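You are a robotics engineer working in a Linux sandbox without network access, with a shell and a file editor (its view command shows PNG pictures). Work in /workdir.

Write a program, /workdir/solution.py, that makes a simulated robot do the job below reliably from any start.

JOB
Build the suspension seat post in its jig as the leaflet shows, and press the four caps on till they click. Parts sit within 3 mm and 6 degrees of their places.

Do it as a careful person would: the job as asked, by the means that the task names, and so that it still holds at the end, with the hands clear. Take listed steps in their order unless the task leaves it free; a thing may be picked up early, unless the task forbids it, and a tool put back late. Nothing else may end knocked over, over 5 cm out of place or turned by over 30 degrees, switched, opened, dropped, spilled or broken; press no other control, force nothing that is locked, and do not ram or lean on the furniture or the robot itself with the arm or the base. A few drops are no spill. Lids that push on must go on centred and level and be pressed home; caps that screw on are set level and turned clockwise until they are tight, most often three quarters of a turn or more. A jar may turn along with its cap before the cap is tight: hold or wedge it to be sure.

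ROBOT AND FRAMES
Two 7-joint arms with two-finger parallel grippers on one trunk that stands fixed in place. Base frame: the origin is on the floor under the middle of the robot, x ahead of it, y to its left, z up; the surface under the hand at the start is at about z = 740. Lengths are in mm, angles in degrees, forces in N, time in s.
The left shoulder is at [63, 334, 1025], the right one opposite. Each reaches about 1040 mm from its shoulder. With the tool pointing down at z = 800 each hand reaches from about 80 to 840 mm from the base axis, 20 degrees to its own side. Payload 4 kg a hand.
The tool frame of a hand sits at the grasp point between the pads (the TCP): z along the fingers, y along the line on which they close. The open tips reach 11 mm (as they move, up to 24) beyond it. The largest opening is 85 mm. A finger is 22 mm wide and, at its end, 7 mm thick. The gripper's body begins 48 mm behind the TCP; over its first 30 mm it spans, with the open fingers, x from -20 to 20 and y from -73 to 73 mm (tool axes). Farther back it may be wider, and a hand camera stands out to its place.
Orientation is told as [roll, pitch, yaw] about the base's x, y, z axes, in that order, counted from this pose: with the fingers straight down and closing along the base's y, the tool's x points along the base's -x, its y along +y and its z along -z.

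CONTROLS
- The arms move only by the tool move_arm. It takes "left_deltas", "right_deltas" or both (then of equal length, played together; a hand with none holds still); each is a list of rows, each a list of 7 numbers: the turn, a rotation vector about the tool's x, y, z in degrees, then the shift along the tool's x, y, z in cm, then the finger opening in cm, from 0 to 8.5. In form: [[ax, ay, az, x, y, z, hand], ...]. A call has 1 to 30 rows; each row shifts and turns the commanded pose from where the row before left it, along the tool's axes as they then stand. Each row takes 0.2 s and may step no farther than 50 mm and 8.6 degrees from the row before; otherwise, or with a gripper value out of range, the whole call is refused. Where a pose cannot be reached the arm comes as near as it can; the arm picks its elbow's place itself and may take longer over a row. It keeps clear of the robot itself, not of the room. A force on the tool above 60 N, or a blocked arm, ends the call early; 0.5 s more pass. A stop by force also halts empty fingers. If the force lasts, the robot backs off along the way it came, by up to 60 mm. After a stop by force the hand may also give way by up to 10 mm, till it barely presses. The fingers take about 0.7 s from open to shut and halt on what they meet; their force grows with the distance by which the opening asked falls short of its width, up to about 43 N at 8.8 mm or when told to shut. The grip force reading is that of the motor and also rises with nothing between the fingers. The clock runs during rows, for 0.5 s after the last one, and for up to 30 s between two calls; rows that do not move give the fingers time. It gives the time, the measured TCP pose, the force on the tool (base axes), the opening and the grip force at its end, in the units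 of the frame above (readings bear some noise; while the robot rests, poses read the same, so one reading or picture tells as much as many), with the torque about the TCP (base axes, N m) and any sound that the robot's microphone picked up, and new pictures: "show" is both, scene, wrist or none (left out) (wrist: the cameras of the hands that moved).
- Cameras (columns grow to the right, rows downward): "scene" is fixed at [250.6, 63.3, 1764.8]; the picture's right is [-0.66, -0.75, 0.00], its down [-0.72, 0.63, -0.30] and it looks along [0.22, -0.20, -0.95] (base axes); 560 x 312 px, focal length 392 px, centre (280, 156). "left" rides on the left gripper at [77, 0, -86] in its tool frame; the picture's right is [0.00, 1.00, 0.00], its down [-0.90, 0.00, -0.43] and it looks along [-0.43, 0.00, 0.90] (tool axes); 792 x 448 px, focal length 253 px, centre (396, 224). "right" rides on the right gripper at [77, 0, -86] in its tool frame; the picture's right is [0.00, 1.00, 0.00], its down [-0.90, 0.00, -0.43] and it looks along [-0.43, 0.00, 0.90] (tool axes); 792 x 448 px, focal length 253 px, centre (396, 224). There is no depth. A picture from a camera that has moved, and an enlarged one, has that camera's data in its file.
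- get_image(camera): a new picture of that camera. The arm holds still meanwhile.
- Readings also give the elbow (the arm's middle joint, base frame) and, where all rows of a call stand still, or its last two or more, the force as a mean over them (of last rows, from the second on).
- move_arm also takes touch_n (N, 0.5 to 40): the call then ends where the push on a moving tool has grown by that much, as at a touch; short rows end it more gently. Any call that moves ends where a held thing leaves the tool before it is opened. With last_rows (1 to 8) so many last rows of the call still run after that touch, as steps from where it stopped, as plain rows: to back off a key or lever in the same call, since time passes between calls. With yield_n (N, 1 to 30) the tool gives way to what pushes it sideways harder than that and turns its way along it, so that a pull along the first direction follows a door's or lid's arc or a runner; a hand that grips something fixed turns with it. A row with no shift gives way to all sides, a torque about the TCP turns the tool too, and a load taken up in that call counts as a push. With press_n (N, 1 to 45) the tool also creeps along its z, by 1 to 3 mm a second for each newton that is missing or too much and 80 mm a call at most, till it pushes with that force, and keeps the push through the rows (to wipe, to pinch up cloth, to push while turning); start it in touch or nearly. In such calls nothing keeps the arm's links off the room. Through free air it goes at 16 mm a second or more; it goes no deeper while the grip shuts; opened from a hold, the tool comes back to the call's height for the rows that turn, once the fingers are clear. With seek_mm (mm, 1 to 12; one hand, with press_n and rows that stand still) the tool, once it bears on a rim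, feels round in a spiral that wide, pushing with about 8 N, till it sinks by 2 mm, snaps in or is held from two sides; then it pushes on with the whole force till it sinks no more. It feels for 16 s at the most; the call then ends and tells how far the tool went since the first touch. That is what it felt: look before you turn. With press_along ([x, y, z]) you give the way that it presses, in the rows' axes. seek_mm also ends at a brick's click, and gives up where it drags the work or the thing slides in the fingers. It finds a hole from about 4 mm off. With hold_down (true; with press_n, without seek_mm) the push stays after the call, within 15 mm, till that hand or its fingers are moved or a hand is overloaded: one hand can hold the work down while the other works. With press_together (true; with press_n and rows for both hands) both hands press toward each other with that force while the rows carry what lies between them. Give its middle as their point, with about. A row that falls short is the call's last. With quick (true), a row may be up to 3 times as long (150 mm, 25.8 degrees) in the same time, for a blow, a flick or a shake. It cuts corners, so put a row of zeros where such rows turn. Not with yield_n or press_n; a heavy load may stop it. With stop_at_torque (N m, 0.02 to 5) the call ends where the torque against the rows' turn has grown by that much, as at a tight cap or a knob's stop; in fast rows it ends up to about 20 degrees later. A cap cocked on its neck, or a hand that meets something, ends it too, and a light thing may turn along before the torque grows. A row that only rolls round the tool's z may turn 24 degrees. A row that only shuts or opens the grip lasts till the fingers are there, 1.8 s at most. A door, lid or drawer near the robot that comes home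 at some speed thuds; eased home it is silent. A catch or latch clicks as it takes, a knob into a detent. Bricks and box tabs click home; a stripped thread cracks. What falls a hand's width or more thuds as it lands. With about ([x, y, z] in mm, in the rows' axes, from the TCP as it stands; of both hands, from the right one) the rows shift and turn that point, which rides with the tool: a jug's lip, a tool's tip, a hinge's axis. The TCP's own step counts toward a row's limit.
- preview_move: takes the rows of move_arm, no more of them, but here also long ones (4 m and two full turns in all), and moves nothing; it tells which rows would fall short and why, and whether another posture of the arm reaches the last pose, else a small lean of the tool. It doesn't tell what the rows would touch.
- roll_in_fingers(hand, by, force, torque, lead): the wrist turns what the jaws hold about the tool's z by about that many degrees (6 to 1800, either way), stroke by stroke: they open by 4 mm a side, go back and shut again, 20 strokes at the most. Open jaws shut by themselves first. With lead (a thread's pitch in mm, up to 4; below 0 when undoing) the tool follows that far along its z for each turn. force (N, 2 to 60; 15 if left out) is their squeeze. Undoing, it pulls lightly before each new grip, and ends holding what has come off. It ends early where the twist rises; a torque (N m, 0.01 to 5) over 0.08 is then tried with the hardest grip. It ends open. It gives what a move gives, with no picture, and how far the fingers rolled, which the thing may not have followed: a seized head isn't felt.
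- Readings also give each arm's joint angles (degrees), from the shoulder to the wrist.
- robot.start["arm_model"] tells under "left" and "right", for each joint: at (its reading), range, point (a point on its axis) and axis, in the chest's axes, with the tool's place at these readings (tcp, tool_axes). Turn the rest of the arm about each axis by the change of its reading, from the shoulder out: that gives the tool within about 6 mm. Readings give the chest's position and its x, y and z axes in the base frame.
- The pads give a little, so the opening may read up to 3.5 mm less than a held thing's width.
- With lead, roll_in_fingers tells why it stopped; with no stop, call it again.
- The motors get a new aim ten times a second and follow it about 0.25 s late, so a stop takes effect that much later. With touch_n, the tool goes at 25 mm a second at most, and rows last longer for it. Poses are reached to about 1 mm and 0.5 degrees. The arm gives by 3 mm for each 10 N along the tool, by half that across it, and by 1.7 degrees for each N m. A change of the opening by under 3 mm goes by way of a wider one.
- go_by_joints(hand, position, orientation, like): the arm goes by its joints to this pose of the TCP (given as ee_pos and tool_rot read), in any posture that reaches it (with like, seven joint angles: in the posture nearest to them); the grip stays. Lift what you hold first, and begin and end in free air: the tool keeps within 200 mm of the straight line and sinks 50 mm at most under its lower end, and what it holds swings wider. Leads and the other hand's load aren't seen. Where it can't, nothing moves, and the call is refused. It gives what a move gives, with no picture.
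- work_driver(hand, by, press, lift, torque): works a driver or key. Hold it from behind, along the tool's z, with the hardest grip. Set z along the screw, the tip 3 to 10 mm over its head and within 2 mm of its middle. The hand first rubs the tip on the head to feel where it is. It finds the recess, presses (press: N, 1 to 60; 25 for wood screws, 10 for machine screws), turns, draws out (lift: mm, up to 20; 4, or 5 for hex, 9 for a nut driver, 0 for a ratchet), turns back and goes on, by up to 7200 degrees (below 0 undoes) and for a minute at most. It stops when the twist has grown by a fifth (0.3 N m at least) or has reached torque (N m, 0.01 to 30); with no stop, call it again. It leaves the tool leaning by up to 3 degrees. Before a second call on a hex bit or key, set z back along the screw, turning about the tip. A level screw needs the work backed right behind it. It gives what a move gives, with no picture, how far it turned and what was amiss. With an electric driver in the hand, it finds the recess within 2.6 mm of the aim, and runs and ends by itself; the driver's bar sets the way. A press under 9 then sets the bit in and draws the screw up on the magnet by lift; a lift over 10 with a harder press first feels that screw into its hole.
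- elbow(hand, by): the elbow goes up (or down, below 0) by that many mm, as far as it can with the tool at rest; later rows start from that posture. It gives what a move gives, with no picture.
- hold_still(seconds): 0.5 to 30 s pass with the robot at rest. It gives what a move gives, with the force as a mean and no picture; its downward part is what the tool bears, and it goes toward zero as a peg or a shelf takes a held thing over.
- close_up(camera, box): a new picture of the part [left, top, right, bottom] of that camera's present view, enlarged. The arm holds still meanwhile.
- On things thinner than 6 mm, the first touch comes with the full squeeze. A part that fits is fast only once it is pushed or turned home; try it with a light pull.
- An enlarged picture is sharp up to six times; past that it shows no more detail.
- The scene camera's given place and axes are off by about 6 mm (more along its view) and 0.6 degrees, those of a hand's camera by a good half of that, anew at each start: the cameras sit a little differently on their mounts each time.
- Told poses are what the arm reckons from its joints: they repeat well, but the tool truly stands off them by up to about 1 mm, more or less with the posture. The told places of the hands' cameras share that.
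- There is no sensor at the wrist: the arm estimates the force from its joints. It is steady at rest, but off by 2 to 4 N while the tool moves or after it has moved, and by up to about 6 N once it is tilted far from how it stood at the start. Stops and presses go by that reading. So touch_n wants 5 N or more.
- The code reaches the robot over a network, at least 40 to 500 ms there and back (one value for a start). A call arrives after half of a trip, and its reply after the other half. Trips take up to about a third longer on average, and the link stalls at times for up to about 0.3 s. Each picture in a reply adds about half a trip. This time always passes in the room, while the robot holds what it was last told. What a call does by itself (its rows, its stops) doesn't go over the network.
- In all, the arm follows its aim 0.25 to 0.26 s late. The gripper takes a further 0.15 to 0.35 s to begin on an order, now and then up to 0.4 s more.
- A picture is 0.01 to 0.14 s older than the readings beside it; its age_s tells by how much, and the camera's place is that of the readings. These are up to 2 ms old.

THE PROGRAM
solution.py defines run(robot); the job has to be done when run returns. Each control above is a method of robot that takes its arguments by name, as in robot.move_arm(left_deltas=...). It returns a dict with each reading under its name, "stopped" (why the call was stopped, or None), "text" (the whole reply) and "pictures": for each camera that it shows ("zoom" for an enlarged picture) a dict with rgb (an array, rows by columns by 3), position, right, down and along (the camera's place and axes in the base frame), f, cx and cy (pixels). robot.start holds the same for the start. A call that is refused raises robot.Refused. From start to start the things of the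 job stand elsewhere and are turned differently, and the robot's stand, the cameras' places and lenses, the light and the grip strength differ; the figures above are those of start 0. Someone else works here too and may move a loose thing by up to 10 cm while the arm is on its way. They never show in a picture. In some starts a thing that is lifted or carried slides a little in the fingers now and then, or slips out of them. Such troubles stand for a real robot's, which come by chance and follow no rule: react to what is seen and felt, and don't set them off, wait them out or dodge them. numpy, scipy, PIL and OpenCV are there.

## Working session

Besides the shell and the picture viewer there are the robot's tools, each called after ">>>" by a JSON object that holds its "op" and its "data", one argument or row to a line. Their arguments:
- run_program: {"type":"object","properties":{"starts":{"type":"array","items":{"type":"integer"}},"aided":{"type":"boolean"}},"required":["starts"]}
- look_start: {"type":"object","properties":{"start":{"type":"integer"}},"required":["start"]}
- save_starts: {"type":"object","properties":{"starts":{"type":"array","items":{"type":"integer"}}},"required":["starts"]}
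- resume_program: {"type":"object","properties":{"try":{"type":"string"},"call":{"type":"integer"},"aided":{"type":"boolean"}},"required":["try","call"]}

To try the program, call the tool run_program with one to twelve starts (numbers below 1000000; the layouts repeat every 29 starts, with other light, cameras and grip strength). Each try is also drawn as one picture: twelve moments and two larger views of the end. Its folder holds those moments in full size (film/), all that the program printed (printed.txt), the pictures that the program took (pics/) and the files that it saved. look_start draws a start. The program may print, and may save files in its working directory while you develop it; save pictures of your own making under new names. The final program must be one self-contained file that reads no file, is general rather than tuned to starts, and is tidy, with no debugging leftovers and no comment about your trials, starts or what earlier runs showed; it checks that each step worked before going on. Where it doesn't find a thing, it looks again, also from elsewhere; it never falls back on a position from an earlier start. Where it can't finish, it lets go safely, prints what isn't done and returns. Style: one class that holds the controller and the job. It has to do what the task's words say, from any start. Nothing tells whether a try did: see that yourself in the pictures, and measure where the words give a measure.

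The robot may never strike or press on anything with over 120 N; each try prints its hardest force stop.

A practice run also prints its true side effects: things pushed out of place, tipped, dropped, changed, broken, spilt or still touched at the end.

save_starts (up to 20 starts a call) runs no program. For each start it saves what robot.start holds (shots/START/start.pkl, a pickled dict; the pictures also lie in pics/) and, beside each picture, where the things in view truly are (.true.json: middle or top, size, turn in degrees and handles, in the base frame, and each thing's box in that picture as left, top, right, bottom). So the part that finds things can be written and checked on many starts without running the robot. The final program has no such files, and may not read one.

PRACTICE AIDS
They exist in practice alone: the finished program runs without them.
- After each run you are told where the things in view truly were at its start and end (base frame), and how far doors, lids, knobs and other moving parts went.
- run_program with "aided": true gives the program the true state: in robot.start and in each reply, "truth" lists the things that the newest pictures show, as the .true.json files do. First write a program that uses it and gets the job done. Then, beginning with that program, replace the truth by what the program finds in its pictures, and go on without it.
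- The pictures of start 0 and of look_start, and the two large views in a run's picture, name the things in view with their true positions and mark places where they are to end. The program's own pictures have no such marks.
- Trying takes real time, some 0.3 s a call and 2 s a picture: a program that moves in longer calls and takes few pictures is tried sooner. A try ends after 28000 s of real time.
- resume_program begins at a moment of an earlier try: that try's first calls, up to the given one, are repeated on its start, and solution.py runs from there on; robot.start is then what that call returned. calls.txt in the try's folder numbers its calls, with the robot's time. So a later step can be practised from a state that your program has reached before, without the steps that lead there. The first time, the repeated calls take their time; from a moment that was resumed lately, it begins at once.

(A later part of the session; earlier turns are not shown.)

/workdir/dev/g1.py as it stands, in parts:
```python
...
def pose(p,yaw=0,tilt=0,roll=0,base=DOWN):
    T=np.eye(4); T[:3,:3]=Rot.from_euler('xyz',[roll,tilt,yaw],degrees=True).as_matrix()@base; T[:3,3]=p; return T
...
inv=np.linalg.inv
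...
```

>>> {"op": "run_program", "data": {
  "starts": [29,33,37,40,41,43,45,51,52,53,54,57],
  "aided": true
}}

```text
start 29: the program ran to its end; ended at 89 s after 58 calls; force stops 0; side effects: none; picture: runs/011_start29/film.png
truly, at the start (base frame, mm): pivot pin middle [466.0, -269.0, 777.0], turned 50.0 degrees; red link middle [435.0, -375.0, 763.0], turned -90.0 degrees; pivot pin middle [436.0, -465.0, 777.0], turned 46.0 degrees; red link middle [480.0, -375.0, 763.0], turned -90.0 degrees; pivot pin middle [621.0, -413.0, 765.0], turned -112.0 degrees; red link middle [525.0, -375.0, 763.0], turned -90.0 degrees; pivot pin middle [624.0, -266.0, 765.0], turned 65.0 degrees; red link middle [570.0, -375.0, 763.0], turned -90.0 degrees; seat post middle [530.0, -25.0, 773.0], turned -90.0 degrees; saddle cradle middle [530.0, -240.0, 773.0], turned 90.0 degrees; rubber damper middle [505.0, 224.0, 758.0], turned 168.0 degrees; pin cap middle [451.0, 283.0, 746.0], turned 173.0 degrees; pin cap middle [622.0, 240.0, 746.0], turned -2.0 degrees; pin cap middle [651.0, 112.0, 746.0], turned -87.0 degrees; pin cap middle [635.0, -53.0, 746.0], turned -110.0 degrees; post jig middle [380.0, -82.0, 768.0], turned -90.0 degrees
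truly, at the end (base frame, mm): pivot pin middle [466.0, -269.0, 777.0], turned 50.0 degrees; red link middle [435.0, -375.0, 763.0], turned -90.0 degrees; pivot pin middle [436.0, -465.0, 777.0], turned 46.0 degrees; red link middle [480.0, -375.0, 763.0], turned -90.0 degrees; pivot pin middle [621.0, -413.0, 765.0], turned -112.0 degrees; red link middle [525.0, -375.0, 763.0], turned -90.0 degrees; pivot pin middle [624.0, -266.0, 765.0], turned 65.0 degrees; red link middle [570.0, -375.0, 763.0], turned -90.0 degrees; seat post middle [530.0, -25.0, 773.0], turned -90.0 degrees; saddle cradle middle [530.0, -240.0, 773.0], turned 90.0 degrees; rubber damper middle [505.0, 224.0, 758.0], turned 168.0 degrees; pin cap middle [451.0, 283.0, 746.0], turned 173.0 degrees; pin cap middle [622.0, 240.0, 746.0], turned -2.0 degrees; pin cap middle [651.0, 112.0, 746.0], turned -87.0 degrees; pin cap middle [635.0, -53.0, 746.0], turned -110.0 degrees; yellow cloth middle [676.0, 332.0, 758.0], its own corners [[560.0, 294.0, 741.0], [651.0, 327.0, 741.0], [794.0, 427.0, 741.0], [686.0, 286.0, 795.0]], 21% lying open
right jump 11.0 [ 330. -480. 1000.] 32.96785160213749 [-29.   3.  -0. 112.   0.  65.  59.] [-22.3, 3.3, 7.5, 112.1, -0.5, 64.7, 60.0]
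left jump 16.3 [ 460.  -36. 1066.] 27.46560145863547 [42. 33.  0. 58. -0. 90. 48.] [42.4, 32.9, -0.1, 57.5, 0.1, 89.7, 47.6]
['stopped', 'text', '2.13 times; it has an f, cx and cy of its own', 'truth', 'pictures']
2.13 times; it has an f, cx and cy of its own
right jump 23.2 [ 460. -264. 1066.] 37.74624919492328 [ 9. 13. -0. 87.  0. 79. 81.] [7.4, 13.5, -2.2, 87.3, 0.3, 79.3, 80.4]

start 33: the program ran to its end; ended at 111 s after 62 calls; force stops 0; side effects: none; picture: runs/011_start33/film.png
truly, at the start (base frame, mm): pivot pin middle [234.0, 153.0, 745.0], turned -145.0 degrees; red link middle [435.0, -225.0, 763.0], turned -90.0 degrees; pivot pin middle [495.0, -150.0, 777.0], turned -49.0 degrees; red link middle [480.0, -225.0, 763.0], turned -90.0 degrees; pivot pin middle [622.0, -192.0, 765.0], turned 95.0 degrees; red link middle [525.0, -225.0, 763.0], turned -90.0 degrees; pivot pin middle [318.0, -265.0, 777.0], turned -35.0 degrees; red link middle [570.0, -225.0, 763.0], turned -90.0 degrees; seat post middle [530.0, 125.0, 773.0], turned -90.0 degrees; saddle cradle middle [530.0, -90.0, 773.0], turned 90.0 degrees; rubber damper middle [501.0, 375.0, 758.0], turned -51.0 degrees; pin cap middle [446.0, 377.0, 746.0], turned 130.0 degrees; pin cap middle [435.0, 317.0, 758.0], turned -7.0 degrees; post jig middle [380.0, 68.0, 768.0], turned -90.0 degrees; post work board middle [440.0, 0.0, 750.0], turned -90.0 degrees; post leaflet middle [787.0, 33.0, 873.0], turned -95.0 degrees
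truly, at the end (base frame, mm): pivot pin middle [234.0, 153.0, 745.0], turned -145.0 degrees; red link middle [435.0, -225.0, 763.0], turned -90.0 degrees; pivot pin middle [495.0, -150.0, 777.0], turned -49.0 degrees; red link middle [480.0, -225.0, 763.0], turned -90.0 degrees; pivot pin middle [622.0, -192.0, 765.0], turned 95.0 degrees; red link middle [525.0, -225.0, 763.0], turned -90.0 degrees; pivot pin middle [318.0, -265.0, 777.0], turned -35.0 degrees; red link middle [570.0, -225.0, 763.0], turned -90.0 degrees; seat post middle [530.0, 125.0, 773.0], turned -90.0 degrees; saddle cradle middle [530.0, -90.0, 773.0], turned 90.0 degrees; rubber damper middle [501.0, 375.0, 758.0], turned -51.0 degrees; pin cap middle [302.0, 410.0, 749.0], turned 19.0 degrees; pin cap middle [446.0, 377.0, 746.0], turned 130.0 degrees; pin cap middle [435.0, 317.0, 758.0], turned -7.0 degrees; post jig middle [380.0, 68.0, 768.0], turned -90.0 degrees
right jump 5.1 [ 330. -480. 1000.] 32.8816480591691 [-29.   3.  -0. 112.  -0.  64.  59.] [-35.9, 3.6, -7.0, 111.9, 0.5, 64.5, 58.6]
left jump 10.5 [ 460.  114. 1066.] 35.23686398341117 [28. 20. -0. 78.  0. 82. 62.] [26.8, 19.8, -2.0, 78.4, 0.7, 81.5, 61.4]
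['stopped', 'text', '2.13 times; it has an f, cx and cy of its own', 'truth', 'pictures']
2.13 times; it has an f, cx and cy of its own
right jump 20.8 [ 460. -114. 1066.] 35.19297413038002 [28. 20. -0. 78. -0. 82. 62.] [26.7, 20.2, -2.5, 77.9, 1.0, 82.1, 61.0]
left 88.4 [ 30. 313. 859.] [163.   0.   0.] err 203.5 m -18 [ 139.  -23.   -4.  164.   -2.   39. -124.] [39.9, 5.4, -7.9, 145.2, 1.6, 29.3, 6.7] 
left 109.2 [ 98. 305. 863.] [-132.    0.    0.] err 154.9 m -17 [ 25. -21.  -3. 162.  -2.  39. -74.] [-81.1, 27.6, -87.7, 145.0, 43.1, 43.0, -55.2]

start 37: the program ran to its end; ended at 89 s after 58 calls; force stops 0; side effects: none; picture: runs/011_start37/film.png
truly, at the start (base frame, mm): pivot pin middle [316.0, -369.0, 777.0], turned -115.0 degrees; red link middle [385.0, -325.0, 763.0], turned -90.0 degrees; pivot pin middle [521.0, -253.0, 777.0], turned -73.0 degrees; red link middle [430.0, -325.0, 763.0], turned -90.0 degrees; pivot pin middle [231.0, -307.0, 777.0], turned -121.0 degrees; red link middle [475.0, -325.0, 763.0], turned -90.0 degrees; pivot pin middle [598.0, -193.0, 747.0], turned -84.0 degrees; red link middle [520.0, -325.0, 763.0], turned -90.0 degrees; seat post middle [480.0, 25.0, 773.0], turned -90.0 degrees; saddle cradle middle [480.0, -190.0, 773.0], turned 90.0 degrees; rubber damper middle [307.0, 188.0, 764.0], turned -153.0 degrees; pin cap middle [246.0, -66.0, 758.0], turned -107.0 degrees; pin cap middle [416.0, 12.0, 758.0], turned 131.0 degrees; pin cap middle [534.0, 206.0, 758.0], turned -90.0 degrees; pin cap middle [521.0, 300.0, 746.0], turned -95.0 degrees; post jig middle [330.0, -32.0, 768.0], turned -90.0 degrees
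truly, at the end (base frame, mm): pivot pin middle [316.0, -369.0, 777.0], turned -115.0 degrees; red link middle [385.0, -325.0, 763.0], turned -90.0 degrees; pivot pin middle [521.0, -253.0, 777.0], turned -73.0 degrees; red link middle [430.0, -325.0, 763.0], turned -90.0 degrees; pivot pin middle [231.0, -307.0, 777.0], turned -121.0 degrees; red link middle [475.0, -325.0, 763.0], turned -90.0 degrees; pivot pin middle [598.0, -193.0, 747.0], turned -84.0 degrees; red link middle [520.0, -325.0, 763.0], turned -90.0 degrees; seat post middle [480.0, 25.0, 773.0], turned -90.0 degrees; saddle cradle middle [480.0, -190.0, 773.0], turned 90.0 degrees; rubber damper middle [307.0, 188.0, 764.0], turned -153.0 degrees; pin cap middle [246.0, -66.0, 758.0], turned -107.0 degrees; pin cap middle [416.0, 12.0, 758.0], turned 131.0 degrees; pin cap middle [534.0, 206.0, 758.0], turned -90.0 degrees; pin cap middle [521.0, 300.0, 746.0], turned -95.0 degrees; yellow cloth middle [626.0, 382.0, 758.0], its own corners [[510.0, 344.0, 741.0], [601.0, 377.0, 741.0], [744.0, 477.0, 741.0], [636.0, 336.0, 795.0]], 21% lying open
right jump 10.7 [ 330. -480. 1000.] 32.95660088591089 [-29.   3.  -0. 112.  -0.  65.  59.] [-26.1, 3.4, 3.3, 112.1, -0.2, 64.5, 59.7]
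left jump 15.8 [ 410.   14. 1066.] 34.00623231923063 [42. 22. -0. 75. -0. 83. 48.] [42.2, 22.5, 0.5, 74.5, -0.3, 83.2, 48.5]
['stopped', 'text', '2.13 times; it has an f, cx and cy of its own', 'truth', 'pictures']
2.13 times; it has an f, cx and cy of its own
right jump 23.8 [ 410. -214. 1066.] 39.00745641928775 [18.  8. -0. 94. -0. 78. 72.] [14.5, 8.7, -4.4, 93.4, 0.6, 78.2, 71.1]
right 50.9 [ 122. -324.  860.] [-151.    0.    0.] err 132.6 m -16 [ -2. -16.  -4. 161.  -2.  34.  29.] [4.0, 5.9, -4.7, 145.0, 1.1, 29.0, 19.8]

start 40: the program ran to its end; ended at 93 s after 60 calls; force stops 0; side effects: none; picture: runs/011_start40/film.png
truly, at the start (base frame, mm): pivot pin middle [721.0, -241.0, 765.0], turned 33.0 degrees; red link middle [535.0, -225.0, 763.0], turned -90.0 degrees; pivot pin middle [514.0, -131.0, 777.0], turned -52.0 degrees; red link middle [580.0, -225.0, 763.0], turned -90.0 degrees; pivot pin middle [390.0, 40.0, 777.0], turned -84.0 degrees; red link middle [625.0, -225.0, 763.0], turned -90.0 degrees; pivot pin middle [405.0, -294.0, 777.0], turned -158.0 degrees; red link middle [670.0, -225.0, 763.0], turned -90.0 degrees; seat post middle [630.0, 125.0, 773.0], turned -90.0 degrees; saddle cradle middle [630.0, -90.0, 773.0], turned 90.0 degrees; rubber damper middle [502.0, 383.0, 752.0], turned -155.0 degrees; pin cap middle [340.0, 319.0, 749.0], turned 100.0 degrees; pin cap middle [607.0, 336.0, 758.0], turned 5.0 degrees; pin cap middle [753.0, 290.0, 749.0], turned -89.0 degrees; pin cap middle [731.0, 0.0, 746.0], turned -135.0 degrees; post jig middle [480.0, 68.0, 768.0], turned -90.0 degrees
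truly, at the end (base frame, mm): pivot pin middle [721.0, -241.0, 765.0], turned 33.0 degrees; red link middle [535.0, -225.0, 763.0], turned -90.0 degrees; pivot pin middle [514.0, -131.0, 777.0], turned -52.0 degrees; red link middle [580.0, -225.0, 763.0], turned -90.0 degrees; pivot pin middle [390.0, 40.0, 777.0], turned -84.0 degrees; red link middle [625.0, -225.0, 763.0], turned -90.0 degrees; pivot pin middle [405.0, -294.0, 777.0], turned -158.0 degrees; red link middle [670.0, -225.0, 763.0], turned -90.0 degrees; seat post middle [630.0, 125.0, 773.0], turned -90.0 degrees; saddle cradle middle [630.0, -90.0, 773.0], turned 90.0 degrees; rubber damper middle [502.0, 383.0, 752.0], turned -155.0 degrees; pin cap middle [340.0, 319.0, 749.0], turned 100.0 degrees; pin cap middle [607.0, 336.0, 758.0], turned 5.0 degrees; pin cap middle [753.0, 290.0, 749.0], turned -89.0 degrees; pin cap middle [731.0, 0.0, 746.0], turned -135.0 degrees; post jig middle [480.0, 68.0, 768.0], turned -90.0 degrees
right jump 4.9 [ 330. -480. 1000.] 32.946715497654466 [-29.   3.  -0. 112.   0.  65.  59.] [-33.2, 3.6, -4.1, 111.9, 0.3, 64.5, 58.9]
left jump 10.0 [ 560.  114. 1066.] 27.217069147317453 [23. 33.  0. 57. -0. 90. 67.] [22.1, 33.4, -2.2, 56.8, 1.1, 89.9, 66.2]
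['stopped', 'text', '2.14 times; it has an f, cx and cy of its own', 'truth', 'pictures']
2.14 times; it has an f, cx and cy of its own
right jump 18.9 [ 560. -114. 1066.] 27.2133985889435 [23. 33.  0. 57. -0. 90. 67.] [22.2, 33.3, -2.2, 56.9, 1.2, 89.9, 65.8]
left 86.3 [132. 292. 863.] [-153.    0.    0.] err 117.4 m -14 [ 22. -12.  -3. 159.  -1.  33. -52.] [-20.6, 6.3, -29.3, 145.0, 6.2, 29.6, -12.8]

start 41: the program ran to its end; ended at 93 s after 58 calls; force stops 0; side effects: none; picture: runs/011_start41/film.png
truly, at the start (base frame, mm): pivot pin middle [238.0, -103.0, 777.0], turned -160.0 degrees; red link middle [385.0, -275.0, 763.0], turned -90.0 degrees; pivot pin middle [404.0, -361.0, 777.0], turned 30.0 degrees; red link middle [430.0, -275.0, 763.0], turned -90.0 degrees; pivot pin middle [537.0, -196.0, 777.0], turned 124.0 degrees; red link middle [475.0, -275.0, 763.0], turned -90.0 degrees; pivot pin middle [529.0, -373.0, 777.0], turned 162.0 degrees; red link middle [520.0, -275.0, 763.0], turned -90.0 degrees; seat post middle [480.0, 75.0, 773.0], turned -90.0 degrees; saddle cradle middle [480.0, -140.0, 773.0], turned 90.0 degrees; rubber damper middle [330.0, 321.0, 759.0], turned 176.0 degrees; pin cap middle [544.0, 246.0, 758.0], turned -25.0 degrees; pin cap middle [200.0, 16.0, 746.0], turned -56.0 degrees; pin cap middle [563.0, 170.0, 746.0], turned -102.0 degrees; pin cap middle [322.0, 385.0, 746.0], turned 74.0 degrees; post jig middle [330.0, 18.0, 768.0], turned -90.0 degrees
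truly, at the end (base frame, mm): pivot pin middle [238.0, -103.0, 777.0], turned -160.0 degrees; red link middle [385.0, -275.0, 763.0], turned -90.0 degrees; pivot pin middle [404.0, -361.0, 777.0], turned 30.0 degrees; red link middle [430.0, -275.0, 763.0], turned -90.0 degrees; pivot pin middle [537.0, -196.0, 777.0], turned 124.0 degrees; red link middle [475.0, -275.0, 763.0], turned -90.0 degrees; pivot pin middle [529.0, -373.0, 777.0], turned 162.0 degrees; red link middle [520.0, -275.0, 763.0], turned -90.0 degrees; seat post middle [480.0, 75.0, 773.0], turned -90.0 degrees; saddle cradle middle [480.0, -140.0, 773.0], turned 90.0 degrees; rubber damper middle [330.0, 321.0, 759.0], turned 176.0 degrees; pin cap middle [544.0, 246.0, 758.0], turned -25.0 degrees; pin cap middle [200.0, 16.0, 746.0], turned -56.0 degrees; pin cap middle [563.0, 170.0, 746.0], turned -102.0 degrees; pin cap middle [322.0, 385.0, 746.0], turned 74.0 degrees; yellow cloth middle [626.0, 432.0, 758.0], its own corners [[510.0, 394.0, 741.0], [601.0, 427.0, 741.0], [744.0, 527.0, 741.0], [636.0, 386.0, 795.0]], 21% lying open
right jump 7.2 [ 330. -480. 1000.] 32.927374689852 [-29.   3.  -0. 112.  -0.  65.  59.] [-26.3, 3.4, 3.1, 112.1, -0.2, 64.5, 59.7]
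left jump 12.3 [ 410.   64. 1066.] 36.031516466412185 [37. 18. -0. 81.  0. 81. 53.] [37.9, 17.8, 1.3, 81.3, -0.5, 80.8, 53.3]
['stopped', 'text', '2.14 times; it has an f, cx and cy of its own', 'truth', 'pictures']
2.14 times; it has an f, cx and cy of its own
right jump 22.1 [ 410. -164. 1066.] 38.4372080069242 [25. 11. -0. 91. -0. 79. 65.] [23.1, 10.9, -2.8, 90.5, 0.7, 78.6, 63.9]
left 89.8 [122. 293. 873.] [-153.    0.    0.] err 127.9 m -13 [ 25. -17.  -3. 158.  -2.  39. -54.] [-4.9, 4.1, -10.9, 145.0, 1.4, 30.9, -4.1]

start 43: the program ran to its end; ended at 92 s after 58 calls; force stops 0; side effects: none; picture: runs/011_start43/film.png
truly, at the start (base frame, mm): pivot pin middle [220.0, -110.0, 765.0], turned 93.0 degrees; red link middle [385.0, -175.0, 763.0], turned -90.0 degrees; pivot pin middle [594.0, -260.0, 747.0], turned 93.0 degrees; red link middle [430.0, -175.0, 763.0], turned -90.0 degrees; pivot pin middle [282.0, -240.0, 777.0], turned -91.0 degrees; red link middle [475.0, -175.0, 763.0], turned -90.0 degrees; pivot pin middle [538.0, 10.0, 777.0], turned -8.0 degrees; red link middle [520.0, -175.0, 763.0], turned -90.0 degrees; seat post middle [480.0, 175.0, 773.0], turned -90.0 degrees; saddle cradle middle [480.0, -40.0, 773.0], turned 90.0 degrees; rubber damper middle [483.0, 376.0, 764.0], turned -54.0 degrees; pin cap middle [322.0, 472.0, 746.0], turned -135.0 degrees; pin cap middle [241.0, 131.0, 758.0], turned -29.0 degrees; pin cap middle [543.0, 319.0, 758.0], turned 98.0 degrees; pin cap middle [232.0, 316.0, 758.0], turned 134.0 degrees; post jig middle [330.0, 118.0, 768.0], turned -90.0 degrees
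truly, at the end (base frame, mm): pivot pin middle [220.0, -110.0, 765.0], turned 93.0 degrees; red link middle [385.0, -175.0, 763.0], turned -90.0 degrees; pivot pin middle [594.0, -260.0, 747.0], turned 93.0 degrees; red link middle [430.0, -175.0, 763.0], turned -90.0 degrees; pivot pin middle [282.0, -240.0, 777.0], turned -91.0 degrees; red link middle [475.0, -175.0, 763.0], turned -90.0 degrees; pivot pin middle [538.0, 10.0, 777.0], turned -8.0 degrees; red link middle [520.0, -175.0, 763.0], turned -90.0 degrees; seat post middle [480.0, 175.0, 773.0], turned -90.0 degrees; saddle cradle middle [480.0, -40.0, 773.0], turned 90.0 degrees; rubber damper middle [483.0, 376.0, 764.0], turned -54.0 degrees; pin cap middle [322.0, 472.0, 746.0], turned -135.0 degrees; pin cap middle [241.0, 131.0, 758.0], turned -29.0 degrees; pin cap middle [543.0, 319.0, 758.0], turned 98.0 degrees; pin cap middle [232.0, 316.0, 758.0], turned 134.0 degrees; yellow cloth middle [626.0, 532.0, 758.0], its own corners [[510.0, 494.0, 741.0], [601.0, 527.0, 741.0], [744.0, 627.0, 741.0], [636.0, 486.0, 795.0]], 21% lying open
right jump 5.2 [ 330. -480. 1000.] 32.913839368711926 [-30.   3.  -0. 112.  -0.  64.  59.] [-33.3, 3.6, -3.9, 111.9, 0.0, 64.6, 59.2]
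left jump 10.4 [ 410.  164. 1066.] 38.47471679523491 [25. 11. -0. 91.  0. 79. 65.] [21.8, 11.0, -4.0, 90.4, 0.6, 78.6, 63.9]
['stopped', 'text', '2.14 times; it has an f, cx and cy of its own', 'truth', 'pictures']
2.14 times; it has an f, cx and cy of its own
right jump 19.6 [ 410.  -64. 1066.] 36.0958377109067 [37. 18. -0. 81. -0. 81. 53.] [36.6, 17.9, -0.8, 81.3, 0.3, 80.8, 52.7]
left 83.3 [123. 328. 860.] [154.   0.   0.] err 131.8 m -16 [ -5. -16.  -4. 161.  -2.  34.  29.] [-5.3, 6.1, -25.9, 145.0, 5.6, 29.5, 21.8]

start 45: the program ran to its end; ended at 86 s after 58 calls; force stops 0; side effects: none; picture: runs/011_start45/film.png
truly, at the start (base frame, mm): pivot pin middle [519.0, -317.0, 777.0], turned 168.0 degrees; red link middle [435.0, -225.0, 763.0], turned -90.0 degrees; pivot pin middle [299.0, -254.0, 777.0], turned 94.0 degrees; red link middle [480.0, -225.0, 763.0], turned -90.0 degrees; pivot pin middle [637.0, 8.0, 747.0], turned 86.0 degrees; red link middle [525.0, -225.0, 763.0], turned -90.0 degrees; pivot pin middle [293.0, -201.0, 777.0], turned 123.0 degrees; red link middle [570.0, -225.0, 763.0], turned -90.0 degrees; seat post middle [530.0, 125.0, 773.0], turned -90.0 degrees; saddle cradle middle [530.0, -90.0, 773.0], turned 90.0 degrees; rubber damper middle [501.0, 352.0, 764.0], turned 65.0 degrees; pin cap middle [635.0, 295.0, 746.0], turned 53.0 degrees; pin cap middle [294.0, 422.0, 746.0], turned 43.0 degrees; pin cap middle [488.0, 424.0, 746.0], turned -32.0 degrees; pin cap middle [379.0, 331.0, 758.0], turned -27.0 degrees; post jig middle [380.0, 68.0, 768.0], turned -90.0 degrees
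truly, at the end (base frame, mm): pivot pin middle [519.0, -317.0, 777.0], turned 168.0 degrees; red link middle [435.0, -225.0, 763.0], turned -90.0 degrees; pivot pin middle [299.0, -254.0, 777.0], turned 94.0 degrees; red link middle [480.0, -225.0, 763.0], turned -90.0 degrees; pivot pin middle [637.0, 8.0, 747.0], turned 86.0 degrees; red link middle [525.0, -225.0, 763.0], turned -90.0 degrees; pivot pin middle [293.0, -201.0, 777.0], turned 123.0 degrees; red link middle [570.0, -225.0, 763.0], turned -90.0 degrees; seat post middle [530.0, 125.0, 773.0], turned -90.0 degrees; saddle cradle middle [530.0, -90.0, 773.0], turned 90.0 degrees; rubber damper middle [501.0, 352.0, 764.0], turned 65.0 degrees; pin cap middle [635.0, 295.0, 746.0], turned 53.0 degrees; pin cap middle [294.0, 422.0, 746.0], turned 43.0 degrees; pin cap middle [488.0, 424.0, 746.0], turned -32.0 degrees; pin cap middle [379.0, 331.0, 758.0], turned -27.0 degrees; yellow cloth middle [676.0, 482.0, 758.0], its own corners [[560.0, 444.0, 741.0], [651.0, 477.0, 741.0], [794.0, 577.0, 741.0], [686.0, 436.0, 795.0]], 21% lying open
right jump 11.4 [ 330. -480. 1000.] 32.97285907407205 [-29.   3.  -0. 112.  -0.  65.  59.] [-21.1, 3.3, 8.4, 112.3, -0.2, 64.5, 59.5]
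left jump 16.2 [ 460.  114. 1066.] 35.152498579691006 [28. 20. -0. 78. -0. 82. 62.] [27.1, 20.1, -1.6, 78.1, 0.5, 82.0, 61.2]
['stopped', 'text', '2.13 times; it has an f, cx and cy of its own', 'truth', 'pictures']
2.13 times; it has an f, cx and cy of its own
right jump 23.2 [ 460. -114. 1066.] 35.15249358020933 [28. 20. -0. 78. -0. 82. 62.] [27.0, 20.1, -2.1, 78.1, 0.9, 81.9, 60.7]

start 51: the program ran to its end; ended at 80 s after 56 calls; force stops 0; side effects: none; picture: runs/011_start51/film.png
truly, at the start (base frame, mm): pivot pin middle [456.0, -287.0, 777.0], turned -9.0 degrees; red link middle [535.0, -325.0, 763.0], turned -90.0 degrees; pivot pin middle [741.0, -338.0, 765.0], turned 78.0 degrees; red link middle [580.0, -325.0, 763.0], turned -90.0 degrees; pivot pin middle [593.0, -140.0, 777.0], turned -3.0 degrees; red link middle [625.0, -325.0, 763.0], turned -90.0 degrees; pivot pin middle [537.0, -247.0, 777.0], turned 9.0 degrees; red link middle [670.0, -325.0, 763.0], turned -90.0 degrees; seat post middle [630.0, 25.0, 773.0], turned -90.0 degrees; saddle cradle middle [630.0, -190.0, 773.0], turned 90.0 degrees; rubber damper middle [720.0, 225.0, 752.0], turned -176.0 degrees; pin cap middle [390.0, 84.0, 758.0], turned 130.0 degrees; pin cap middle [439.0, 341.0, 746.0], turned 55.0 degrees; pin cap middle [337.0, -42.0, 746.0], turned 142.0 degrees; pin cap middle [755.0, 130.0, 746.0], turned -126.0 degrees; post jig middle [480.0, -32.0, 768.0], turned -90.0 degrees
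truly, at the end (base frame, mm): pivot pin middle [456.0, -287.0, 777.0], turned -9.0 degrees; red link middle [535.0, -325.0, 763.0], turned -90.0 degrees; pivot pin middle [741.0, -338.0, 765.0], turned 78.0 degrees; red link middle [580.0, -325.0, 763.0], turned -90.0 degrees; pivot pin middle [593.0, -140.0, 777.0], turned -3.0 degrees; red link middle [625.0, -325.0, 763.0], turned -90.0 degrees; pivot pin middle [537.0, -247.0, 777.0], turned 9.0 degrees; red link middle [670.0, -325.0, 763.0], turned -90.0 degrees; seat post middle [630.0, 25.0, 773.0], turned -90.0 degrees; saddle cradle middle [630.0, -190.0, 773.0], turned 90.0 degrees; rubber damper middle [720.0, 225.0, 752.0], turned -176.0 degrees; pin cap middle [390.0, 84.0, 758.0], turned 130.0 degrees; pin cap middle [439.0, 341.0, 746.0], turned 55.0 degrees; pin cap middle [337.0, -42.0, 746.0], turned 142.0 degrees; pin cap middle [755.0, 130.0, 746.0], turned -126.0 degrees; post jig middle [480.0, -32.0, 768.0], turned -90.0 degrees
right jump 5.3 [ 330. -480. 1000.] 32.94916584288736 [-29.   3.  -0. 112.   0.  65.  59.] [-32.4, 3.4, -3.4, 112.2, 0.4, 64.2, 58.9]
left jump 9.9 [ 560.   14. 1066.] 20.463838839385538 [32. 42.  0. 42. -0. 97. 58.] [32.9, 41.7, 2.1, 41.6, -1.4, 96.9, 58.3]
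['stopped', 'text', '2.13 times; it has an f, cx and cy of its own', 'truth', 'pictures']
2.13 times; it has an f, cx and cy of its own
right jump 17.5 [ 560. -214. 1066.] 30.580633481750986 [13. 28.  0. 65. -0. 86. 77.] [12.1, 28.6, -1.7, 64.9, 0.9, 86.7, 76.4]

start 52: the program ran to its end; ended at 110 s after 56 calls; force stops 0; side effects: none; picture: runs/011_start52/film.png
truly, at the start (base frame, mm): pivot pin middle [546.0, -167.0, 777.0], turned -95.0 degrees; red link middle [385.0, -275.0, 763.0], turned -90.0 degrees; pivot pin middle [246.0, -301.0, 777.0], turned -57.0 degrees; red link middle [430.0, -275.0, 763.0], turned -90.0 degrees; pivot pin middle [579.0, -256.0, 765.0], turned 27.0 degrees; red link middle [475.0, -275.0, 763.0], turned -90.0 degrees; pivot pin middle [547.0, -75.0, 777.0], turned 97.0 degrees; red link middle [520.0, -275.0, 763.0], turned -90.0 degrees; seat post middle [525.0, 154.0, 766.0], turned 86.0 degrees; saddle cradle middle [480.0, -140.0, 773.0], turned 90.0 degrees; rubber damper middle [285.0, 335.0, 752.0], turned 117.0 degrees; pin cap middle [239.0, 125.0, 758.0], turned 133.0 degrees; pin cap middle [384.0, 332.0, 746.0], turned 144.0 degrees; pin cap middle [325.0, 211.0, 758.0], turned -97.0 degrees; pin cap middle [455.0, 133.0, 758.0], turned 25.0 degrees; post jig middle [330.0, 18.0, 768.0], turned -90.0 degrees
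truly, at the end (base frame, mm): pivot pin middle [546.0, -167.0, 777.0], turned -95.0 degrees; red link middle [385.0, -275.0, 763.0], turned -90.0 degrees; pivot pin middle [246.0, -301.0, 777.0], turned -57.0 degrees; red link middle [430.0, -275.0, 763.0], turned -90.0 degrees; pivot pin middle [579.0, -256.0, 765.0], turned 27.0 degrees; red link middle [475.0, -275.0, 763.0], turned -90.0 degrees; pivot pin middle [547.0, -75.0, 777.0], turned 97.0 degrees; red link middle [520.0, -275.0, 763.0], turned -90.0 degrees; seat post middle [525.0, 154.0, 766.0], turned 86.0 degrees; saddle cradle middle [480.0, -140.0, 773.0], turned 90.0 degrees; rubber damper middle [285.0, 335.0, 752.0], turned 117.0 degrees; pin cap middle [239.0, 125.0, 758.0], turned 133.0 degrees; pin cap middle [384.0, 332.0, 746.0], turned 144.0 degrees; pin cap middle [325.0, 211.0, 758.0], turned -97.0 degrees; pin cap middle [455.0, 133.0, 758.0], turned 25.0 degrees; post jig middle [330.0, 18.0, 768.0], turned -90.0 degrees
right jump 4.9 [ 330. -480. 1000.] 32.924563631434694 [-30.   3.  -0. 112.  -0.  65.  59.] [-35.2, 3.6, -6.3, 112.0, 0.4, 64.4, 58.7]
left jump 10.7 [ 410.   64. 1066.] 36.06291634492534 [37. 18. -0. 81. -0. 81. 53.] [35.5, 18.1, -2.6, 81.1, 1.2, 81.0, 51.9]
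['stopped', 'text', '2.13 times; it has an f, cx and cy of its own', 'truth', 'pictures']
2.13 times; it has an f, cx and cy of its own
right jump 20.7 [ 410. -164. 1066.] 38.46679895399442 [25. 11. -0. 91.  0. 79. 65.] [23.7, 11.1, -2.1, 90.3, 0.5, 78.8, 64.2]
right 66.6 [ 138. -321.  860.] [-150.    0.    0.] err 117.7 m -14 [  1. -12.  -4. 160.  -1.  32.  27.] [9.5, 5.5, 2.7, 144.8, -0.5, 29.7, -12.9] 
left 108.1 [175. 335. 860.] [160.   0.   0.] err 81.1 m -10 [ -7.  -5.  -3. 156.  -1.  29.  24.] [2.6, 5.6, 4.7, 144.9, -1.3, 29.6, 23.4]

start 53: the program ran to its end; ended at 108 s after 58 calls; force stops 0; side effects: none; picture: runs/011_start53/film.png
truly, at the start (base frame, mm): pivot pin middle [330.0, -378.0, 777.0], turned 97.0 degrees; red link middle [385.0, -325.0, 763.0], turned -90.0 degrees; pivot pin middle [574.0, -188.0, 765.0], turned 89.0 degrees; red link middle [430.0, -325.0, 763.0], turned -90.0 degrees; pivot pin middle [574.0, -304.0, 765.0], turned -169.0 degrees; red link middle [475.0, -325.0, 763.0], turned -90.0 degrees; pivot pin middle [242.0, -175.0, 777.0], turned 2.0 degrees; red link middle [520.0, -325.0, 763.0], turned -90.0 degrees; seat post middle [480.0, 25.0, 773.0], turned -90.0 degrees; saddle cradle middle [480.0, -190.0, 773.0], turned 90.0 degrees; rubber damper middle [433.0, 277.0, 758.0], turned -90.0 degrees; pin cap middle [354.0, 244.0, 758.0], turned 52.0 degrees; pin cap middle [246.0, -24.0, 758.0], turned -151.0 degrees; pin cap middle [592.0, 162.0, 746.0], turned -73.0 degrees; pin cap middle [481.0, 295.0, 746.0], turned -14.0 degrees; post jig middle [330.0, -32.0, 768.0], turned -90.0 degrees
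truly, at the end (base frame, mm): pivot pin middle [330.0, -378.0, 777.0], turned 97.0 degrees; red link middle [385.0, -325.0, 763.0], turned -90.0 degrees; pivot pin middle [574.0, -188.0, 765.0], turned 89.0 degrees; red link middle [430.0, -325.0, 763.0], turned -90.0 degrees; pivot pin middle [574.0, -304.0, 765.0], turned -169.0 degrees; red link middle [475.0, -325.0, 763.0], turned -90.0 degrees; pivot pin middle [242.0, -175.0, 777.0], turned 2.0 degrees; red link middle [520.0, -325.0, 763.0], turned -90.0 degrees; seat post middle [480.0, 25.0, 773.0], turned -90.0 degrees; saddle cradle middle [480.0, -190.0, 773.0], turned 90.0 degrees; rubber damper middle [433.0, 277.0, 758.0], turned -90.0 degrees; pin cap middle [354.0, 244.0, 758.0], turned 52.0 degrees; pin cap middle [246.0, -24.0, 758.0], turned -151.0 degrees; pin cap middle [592.0, 162.0, 746.0], turned -73.0 degrees; pin cap middle [481.0, 295.0, 746.0], turned -14.0 degrees; yellow cloth middle [626.0, 382.0, 758.0], its own corners [[510.0, 344.0, 741.0], [601.0, 377.0, 741.0], [744.0, 477.0, 741.0], [636.0, 336.0, 795.0]], 21% lying open
right jump 11.4 [ 330. -480. 1000.] 32.93782480476608 [-29.   3.  -0. 112.   0.  65.  59.] [-31.9, 3.5, -2.5, 112.0, -0.1, 64.6, 59.5]
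left jump 16.6 [ 410.   14. 1066.] 34.07714231590813 [42. 22.  0. 75.  0. 83. 48.] [42.2, 22.3, 0.3, 74.9, -0.1, 82.8, 48.1]
['stopped', 'text', '2.13 times; it has an f, cx and cy of its own', 'truth', 'pictures']
2.13 times; it has an f, cx and cy of its own
right jump 26.0 [ 410. -214. 1066.] 39.0237189778668 [18.  8. -0. 94.  0. 78. 72.] [16.9, 8.7, -1.5, 93.4, 0.2, 78.2, 71.4]

start 54: the program ran to its end; ended at 97 s after 60 calls; force stops 0; side effects: none; picture: runs/011_start54/film.png
truly, at the start (base frame, mm): pivot pin middle [576.0, -138.0, 777.0], turned -102.0 degrees; red link middle [435.0, -225.0, 763.0], turned -90.0 degrees; pivot pin middle [355.0, -255.0, 777.0], turned -118.0 degrees; red link middle [480.0, -225.0, 763.0], turned -90.0 degrees; pivot pin middle [642.0, -22.0, 747.0], turned 85.0 degrees; red link middle [525.0, -225.0, 763.0], turned -90.0 degrees; pivot pin middle [253.0, -106.0, 747.0], turned -74.0 degrees; red link middle [570.0, -225.0, 763.0], turned -90.0 degrees; seat post middle [530.0, 125.0, 773.0], turned -90.0 degrees; saddle cradle middle [530.0, -90.0, 773.0], turned 90.0 degrees; rubber damper middle [471.0, 399.0, 752.0], turned 107.0 degrees; pin cap middle [638.0, 226.0, 746.0], turned -68.0 degrees; pin cap middle [536.0, 370.0, 746.0], turned -97.0 degrees; pin cap middle [318.0, 257.0, 758.0], turned 28.0 degrees; pin cap middle [321.0, 327.0, 758.0], turned -45.0 degrees; post jig middle [380.0, 68.0, 768.0], turned -90.0 degrees
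truly, at the end (base frame, mm): pivot pin middle [576.0, -138.0, 777.0], turned -102.0 degrees; red link middle [435.0, -225.0, 763.0], turned -90.0 degrees; pivot pin middle [355.0, -255.0, 777.0], turned -118.0 degrees; red link middle [480.0, -225.0, 763.0], turned -90.0 degrees; pivot pin middle [642.0, -22.0, 747.0], turned 85.0 degrees; red link middle [525.0, -225.0, 763.0], turned -90.0 degrees; pivot pin middle [253.0, -106.0, 747.0], turned -74.0 degrees; red link middle [570.0, -225.0, 763.0], turned -90.0 degrees; seat post middle [530.0, 125.0, 773.0], turned -90.0 degrees; saddle cradle middle [530.0, -90.0, 773.0], turned 90.0 degrees; rubber damper middle [471.0, 399.0, 752.0], turned 107.0 degrees; pin cap middle [638.0, 226.0, 746.0], turned -68.0 degrees; pin cap middle [536.0, 370.0, 746.0], turned -97.0 degrees; pin cap middle [318.0, 257.0, 758.0], turned 28.0 degrees; pin cap middle [321.0, 327.0, 758.0], turned -45.0 degrees; yellow cloth middle [676.0, 482.0, 758.0], its own corners [[560.0, 444.0, 741.0], [651.0, 477.0, 741.0], [794.0, 577.0, 741.0], [686.0, 436.0, 795.0]], 21% lying open
right jump 5.5 [ 330. -480. 1000.] 32.93389520780633 [-29.   3.  -0. 112.   0.  65.  59.] [-34.8, 3.7, -5.8, 111.9, 0.4, 64.5, 58.9]
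left jump 10.8 [ 460.  114. 1066.] 35.21021554532086 [28. 20. -0. 78. -0. 82. 62.] [27.0, 20.2, -2.1, 77.9, 0.9, 82.2, 60.8]
['stopped', 'text', '2.14 times; it has an f, cx and cy of its own', 'truth', 'pictures']
2.14 times; it has an f, cx and cy of its own
right jump 19.9 [ 460. -114. 1066.] 35.184325665213876 [28. 20. -0. 78.  0. 82. 62.] [27.1, 20.1, -2.1, 78.1, 0.9, 81.9, 61.0]

start 57: the program ran to its end; ended at 106 s after 58 calls; force stops 0; side effects: none; picture: runs/011_start57/film.png
truly, at the start (base frame, mm): pivot pin middle [535.0, -106.0, 777.0], turned 107.0 degrees; red link middle [485.0, -175.0, 763.0], turned -90.0 degrees; pivot pin middle [663.0, -179.0, 765.0], turned -143.0 degrees; red link middle [530.0, -175.0, 763.0], turned -90.0 degrees; pivot pin middle [542.0, -275.0, 777.0], turned -103.0 degrees; red link middle [575.0, -175.0, 763.0], turned -90.0 degrees; pivot pin middle [375.0, -241.0, 777.0], turned 30.0 degrees; red link middle [620.0, -175.0, 763.0], turned -90.0 degrees; seat post middle [580.0, 175.0, 773.0], turned -90.0 degrees; saddle cradle middle [580.0, -40.0, 773.0], turned 90.0 degrees; rubber damper middle [662.0, 121.0, 759.0], turned -32.0 degrees; pin cap middle [403.0, 436.0, 746.0], turned -86.0 degrees; pin cap middle [295.0, 230.0, 746.0], turned -62.0 degrees; pin cap middle [500.0, 403.0, 758.0], turned -81.0 degrees; pin cap middle [406.0, 393.0, 758.0], turned 10.0 degrees; post jig middle [430.0, 118.0, 768.0], turned -90.0 degrees
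truly, at the end (base frame, mm): pivot pin middle [535.0, -106.0, 777.0], turned 107.0 degrees; red link middle [485.0, -175.0, 763.0], turned -90.0 degrees; pivot pin middle [663.0, -179.0, 765.0], turned -143.0 degrees; red link middle [530.0, -175.0, 763.0], turned -90.0 degrees; pivot pin middle [542.0, -275.0, 777.0], turned -103.0 degrees; red link middle [575.0, -175.0, 763.0], turned -90.0 degrees; pivot pin middle [375.0, -241.0, 777.0], turned 30.0 degrees; red link middle [620.0, -175.0, 763.0], turned -90.0 degrees; seat post middle [580.0, 175.0, 773.0], turned -90.0 degrees; saddle cradle middle [580.0, -40.0, 773.0], turned 90.0 degrees; rubber damper middle [662.0, 121.0, 759.0], turned -32.0 degrees; pin cap middle [403.0, 436.0, 746.0], turned -86.0 degrees; pin cap middle [295.0, 230.0, 746.0], turned -62.0 degrees; pin cap middle [500.0, 403.0, 758.0], turned -81.0 degrees; pin cap middle [406.0, 393.0, 758.0], turned 10.0 degrees; post jig middle [430.0, 118.0, 768.0], turned -90.0 degrees
right jump 5.4 [ 330. -480. 1000.] 32.949276153452324 [-29.   3.  -0. 112.   0.  65.  59.] [-31.5, 3.6, -2.0, 111.9, -0.2, 64.7, 59.7]
left jump 10.3 [ 510.  164. 1066.] 33.444593528685246 [20. 23.  0. 73. -0. 84. 70.] [18.0, 23.5, -3.3, 73.0, 1.2, 83.5, 68.9]
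['stopped', 'text', '2.14 times; it has an f, cx and cy of its own', 'truth', 'pictures']
2.14 times; it has an f, cx and cy of its own
right jump 20.7 [ 510.  -64. 1066.] 29.608492176046546 [31. 30.  0. 63. -0. 87. 60.] [29.7, 29.8, -1.7, 63.0, 1.1, 87.2, 58.8]
```

```bash
cd /workdir; ls -la --time-style=full-iso runs/011*/printed.txt; df -h . | tail -1; du -sh runs
```

```text
-rw-r--r-- 1 agent agent 520 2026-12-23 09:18:26.487797103 +0000 runs/011_start29/printed.txt
-rw-r--r-- 1 agent agent 814 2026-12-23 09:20:52.999790523 +0000 runs/011_start33/printed.txt
-rw-r--r-- 1 agent agent 666 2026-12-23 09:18:30.832928190 +0000 runs/011_start37/printed.txt
-rw-r--r-- 1 agent agent 667 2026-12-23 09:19:21.925652816 +0000 runs/011_start40/printed.txt
-rw-r--r-- 1 agent agent 662 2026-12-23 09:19:24.974350702 +0000 runs/011_start41/printed.txt
-rw-r--r-- 1 agent agent 661 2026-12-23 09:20:29.103791597 +0000 runs/011_start43/printed.txt
-rw-r--r-- 1 agent agent 522 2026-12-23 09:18:26.619797097 +0000 runs/011_start45/printed.txt
-rw-r--r-- 1 agent agent 521 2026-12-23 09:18:21.902943188 +0000 runs/011_start51/printed.txt
-rw-r--r-- 1 agent agent 807 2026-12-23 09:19:41.469229605 +0000 runs/011_start52/printed.txt
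-rw-r--r-- 1 agent agent 520 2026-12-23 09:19:10.503795126 +0000 runs/011_start53/printed.txt
-rw-r--r-- 1 agent agent 521 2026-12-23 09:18:24.690044251 +0000 runs/011_start54/printed.txt
-rw-r--r-- 1 agent agent 524 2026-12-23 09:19:02.507795485 +0000 runs/011_start57/printed.txt
/dev/vda        252G  2.5G   79G   3% /
872M	runs
```

```bash
cd /workdir && mkdir -p data && for d in runs/010_* runs/011_*; do s=${d##*start}; mv $d/data.pkl data/$s.pkl; done; python - <<'E'
import pickle,sys,numpy as np
sys.path.insert(0,'dev')
from g1 import *
np.set_printoptions(precision=2,suppress=True,linewidth=200)
def camT(p):
    T=np.eye(4); T[:3]=np.array([p['right'],p['down'],p['along'],p['position']]).T; return T
M0=np.eye(4); c,s=.9025,.4305; M0[:3]=np.array([[0,1,0],[-c,0,-s],[-s,0,c],[77,0,-86]]).T
def show(n,tool,p):
    D=inv(tool)@camT(p)@inv(M0); M=inv(tool)@camT(p)
    print(n,M[:3,3],Rot.from_matrix(D[:3,:3]).as_rotvec(degrees=True),p['age_s'] if 'age_s' in p else '')
for s in (9,29):
    D=pickle.load(open(f'data/{s}.pkl','rb')); st=D['start']
    for h in ('left','right'):
        show('start '+h,pose(st[h+'_ee_pos'],*st[h+'_tool_rot'][::-1]),st['pictures'][h])
        for k,p in D['pics'].items():
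            if p.get('hand')==h and not k.startswith('look'): show(k,p['tool'],p)
for s in range(8):
    st=pickle.load(open(f'shots/{s}/start.pkl','rb'))
    for h in ('left','right'): show(f'{s} {h}',pose(st[h+'_ee_pos'],*st[h+'_tool_rot'][::-1]),st['pictures'][h])
E
```

```text
start left [ 76.9    0.03 -85.9 ] [-0.03 -0.03 -0.05] 0.128
tileleft0 [ 76.15   0.47 -85.74] [ 0.01  0.03 -0.06] 0.106
wideleft [ 76.05   0.47 -85.74] [ 0.01  0.03 -0.05] 0.123
tileleft1 [ 76.9    0.47 -85.9 ] [ 0.01  0.02 -0.02] 0.118
calleft0 [ 76.78   0.54 -85.77] [ 0.01  0.02 -0.02] 0.108
calleft1 [ 75.93   0.16 -86.03] [-0.02  0.11 -0.31] 0.11
calleft2 [ 76.22  -0.14 -85.7 ] [ 0.03 -0.01  0.02] 0.113
calleft3 [ 76.09   0.26 -85.93] [ 0.02  0.06 -0.06] 0.111
start right [ 76.6    0.53 -86.3 ] [ 0.02 -0.   -0.08] 0.124
tileright0 [ 77.25   0.04 -86.11] [-0.05  0.05 -0.08] 0.128
wideright [ 76.95   0.24 -86.  ] [-0.04  0.07 -0.05] 0.135
tileright1 [ 77.55   0.09 -86.04] [-0.02 -0.01 -0.11] 0.108
calright0 [ 76.23   0.3  -86.6 ] [-0.27  0.17 -0.15] 0.117
calright1 [ 77.22  -0.25 -85.9 ] [ 0.02  0.03 -0.08] 0.132
calright2 [ 76.65  -0.64 -86.2 ] [ 0.03  0.05 -0.19] 0.124
calright3 [ 77.08   0.02 -86.  ] [-0.    0.07  0.01] 0.13
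start left [ 76.2   0.5 -86.6] [-0.09 -0.   -0.01] 0.02
tileleft0 [ 76.15  -0.38 -86.53] [ 0.05 -0.07  0.01] 0.022
wideleft [ 76.15  -0.38 -86.53] [ 0.05 -0.07  0.01] 0.018
tileleft1 [ 76.4   -0.35 -86.7 ] [ 0.04 -0.12  0.09] 0.046
calleft0 [ 76.23   0.15 -86.63] [-0.   -0.05 -0.02] 0.051
calleft1 [ 76.75  -0.66 -86.6 ] [0.07 0.04 0.01] 0.05
calleft2 [ 77.7   -0.35 -86.4 ] [ 0.04 -0.    0.11] 0.049
calleft3 [ 76.38  -0.85 -86.6 ] [0.1  0.01 0.03] 0.039
start right [ 76.65  -0.75 -86.04] [-0.03 -0.01  0.04] 0.035
tileright0 [ 75.5    0.45 -86.04] [-0.01 -0.01  0.03] 0.019
wideright [ 75.5   -0.15 -86.04] [-0.02 -0.03  0.02] 0.035
tileright1 [ 76.75   0.7  -86.07] [-0.01  0.05  0.02] 0.028
calright0 [ 75.84   0.3  -86.2 ] [-0.1   0.1   0.02] 0.042
calright1 [ 77.16   0.8  -86.06] [0.05 0.11 0.03] 0.032
calright2 [ 77.52   0.07 -85.93] [ 0.04 -0.04  0.01] 0.031
calright3 [ 77.05   1.09 -86.  ] [0.02 0.04 0.15] 0.041
0 left [ 77.9   0.1 -86.5] [ 0.11  0.07 -0.03] 0.029
0 right [ 76.8    0.38 -86.  ] [ 0.12  0.04 -0.01] 0.022
1 left [ 77.4   0.5 -86.6] [ 0.04  0.05 -0.03] 0.029
1 right [ 75.95   0.4  -86.13] [-0.03  0.12 -0.05] 0.024
2 left [ 77.     0.43 -86.4 ] [ 0.04 -0.05  0.15] 0.038
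2 right [ 76.25   0.2  -86.13] [ 0.1  -0.08  0.08] 0.04
3 left [ 77.05   0.95 -86.43] [ 0.15 -0.06 -0.03] 0.095
3 right [ 75.95   0.   -86.23] [ 0.09 -0.04 -0.01] 0.102
4 left [ 76.2   -0.45 -86.17] [-0.14 -0.04 -0.09] 0.081
4 right [ 77.5   -0.24 -86.2 ] [-0.1  -0.02 -0.13] 0.101
5 left [ 77.3   0.2 -86.5] [-0.05  0.   -0.08] 0.022
5 right [ 76.1    0.55 -86.07] [-0.02  0.02 -0.01] 0.038
6 left [ 77.5    0.24 -86.2 ] [-0.09 -0.03 -0.04] 0.123
6 right [ 76.3   0.6 -86.2] [-0.13 -0.02 -0.05] 0.122
7 left [ 77.4   -0.08 -86.4 ] [-0.02  0.03 -0.02] 0.092
7 right [ 76.9    0.45 -86.1 ] [-0.04 -0.02  0.01] 0.107
```

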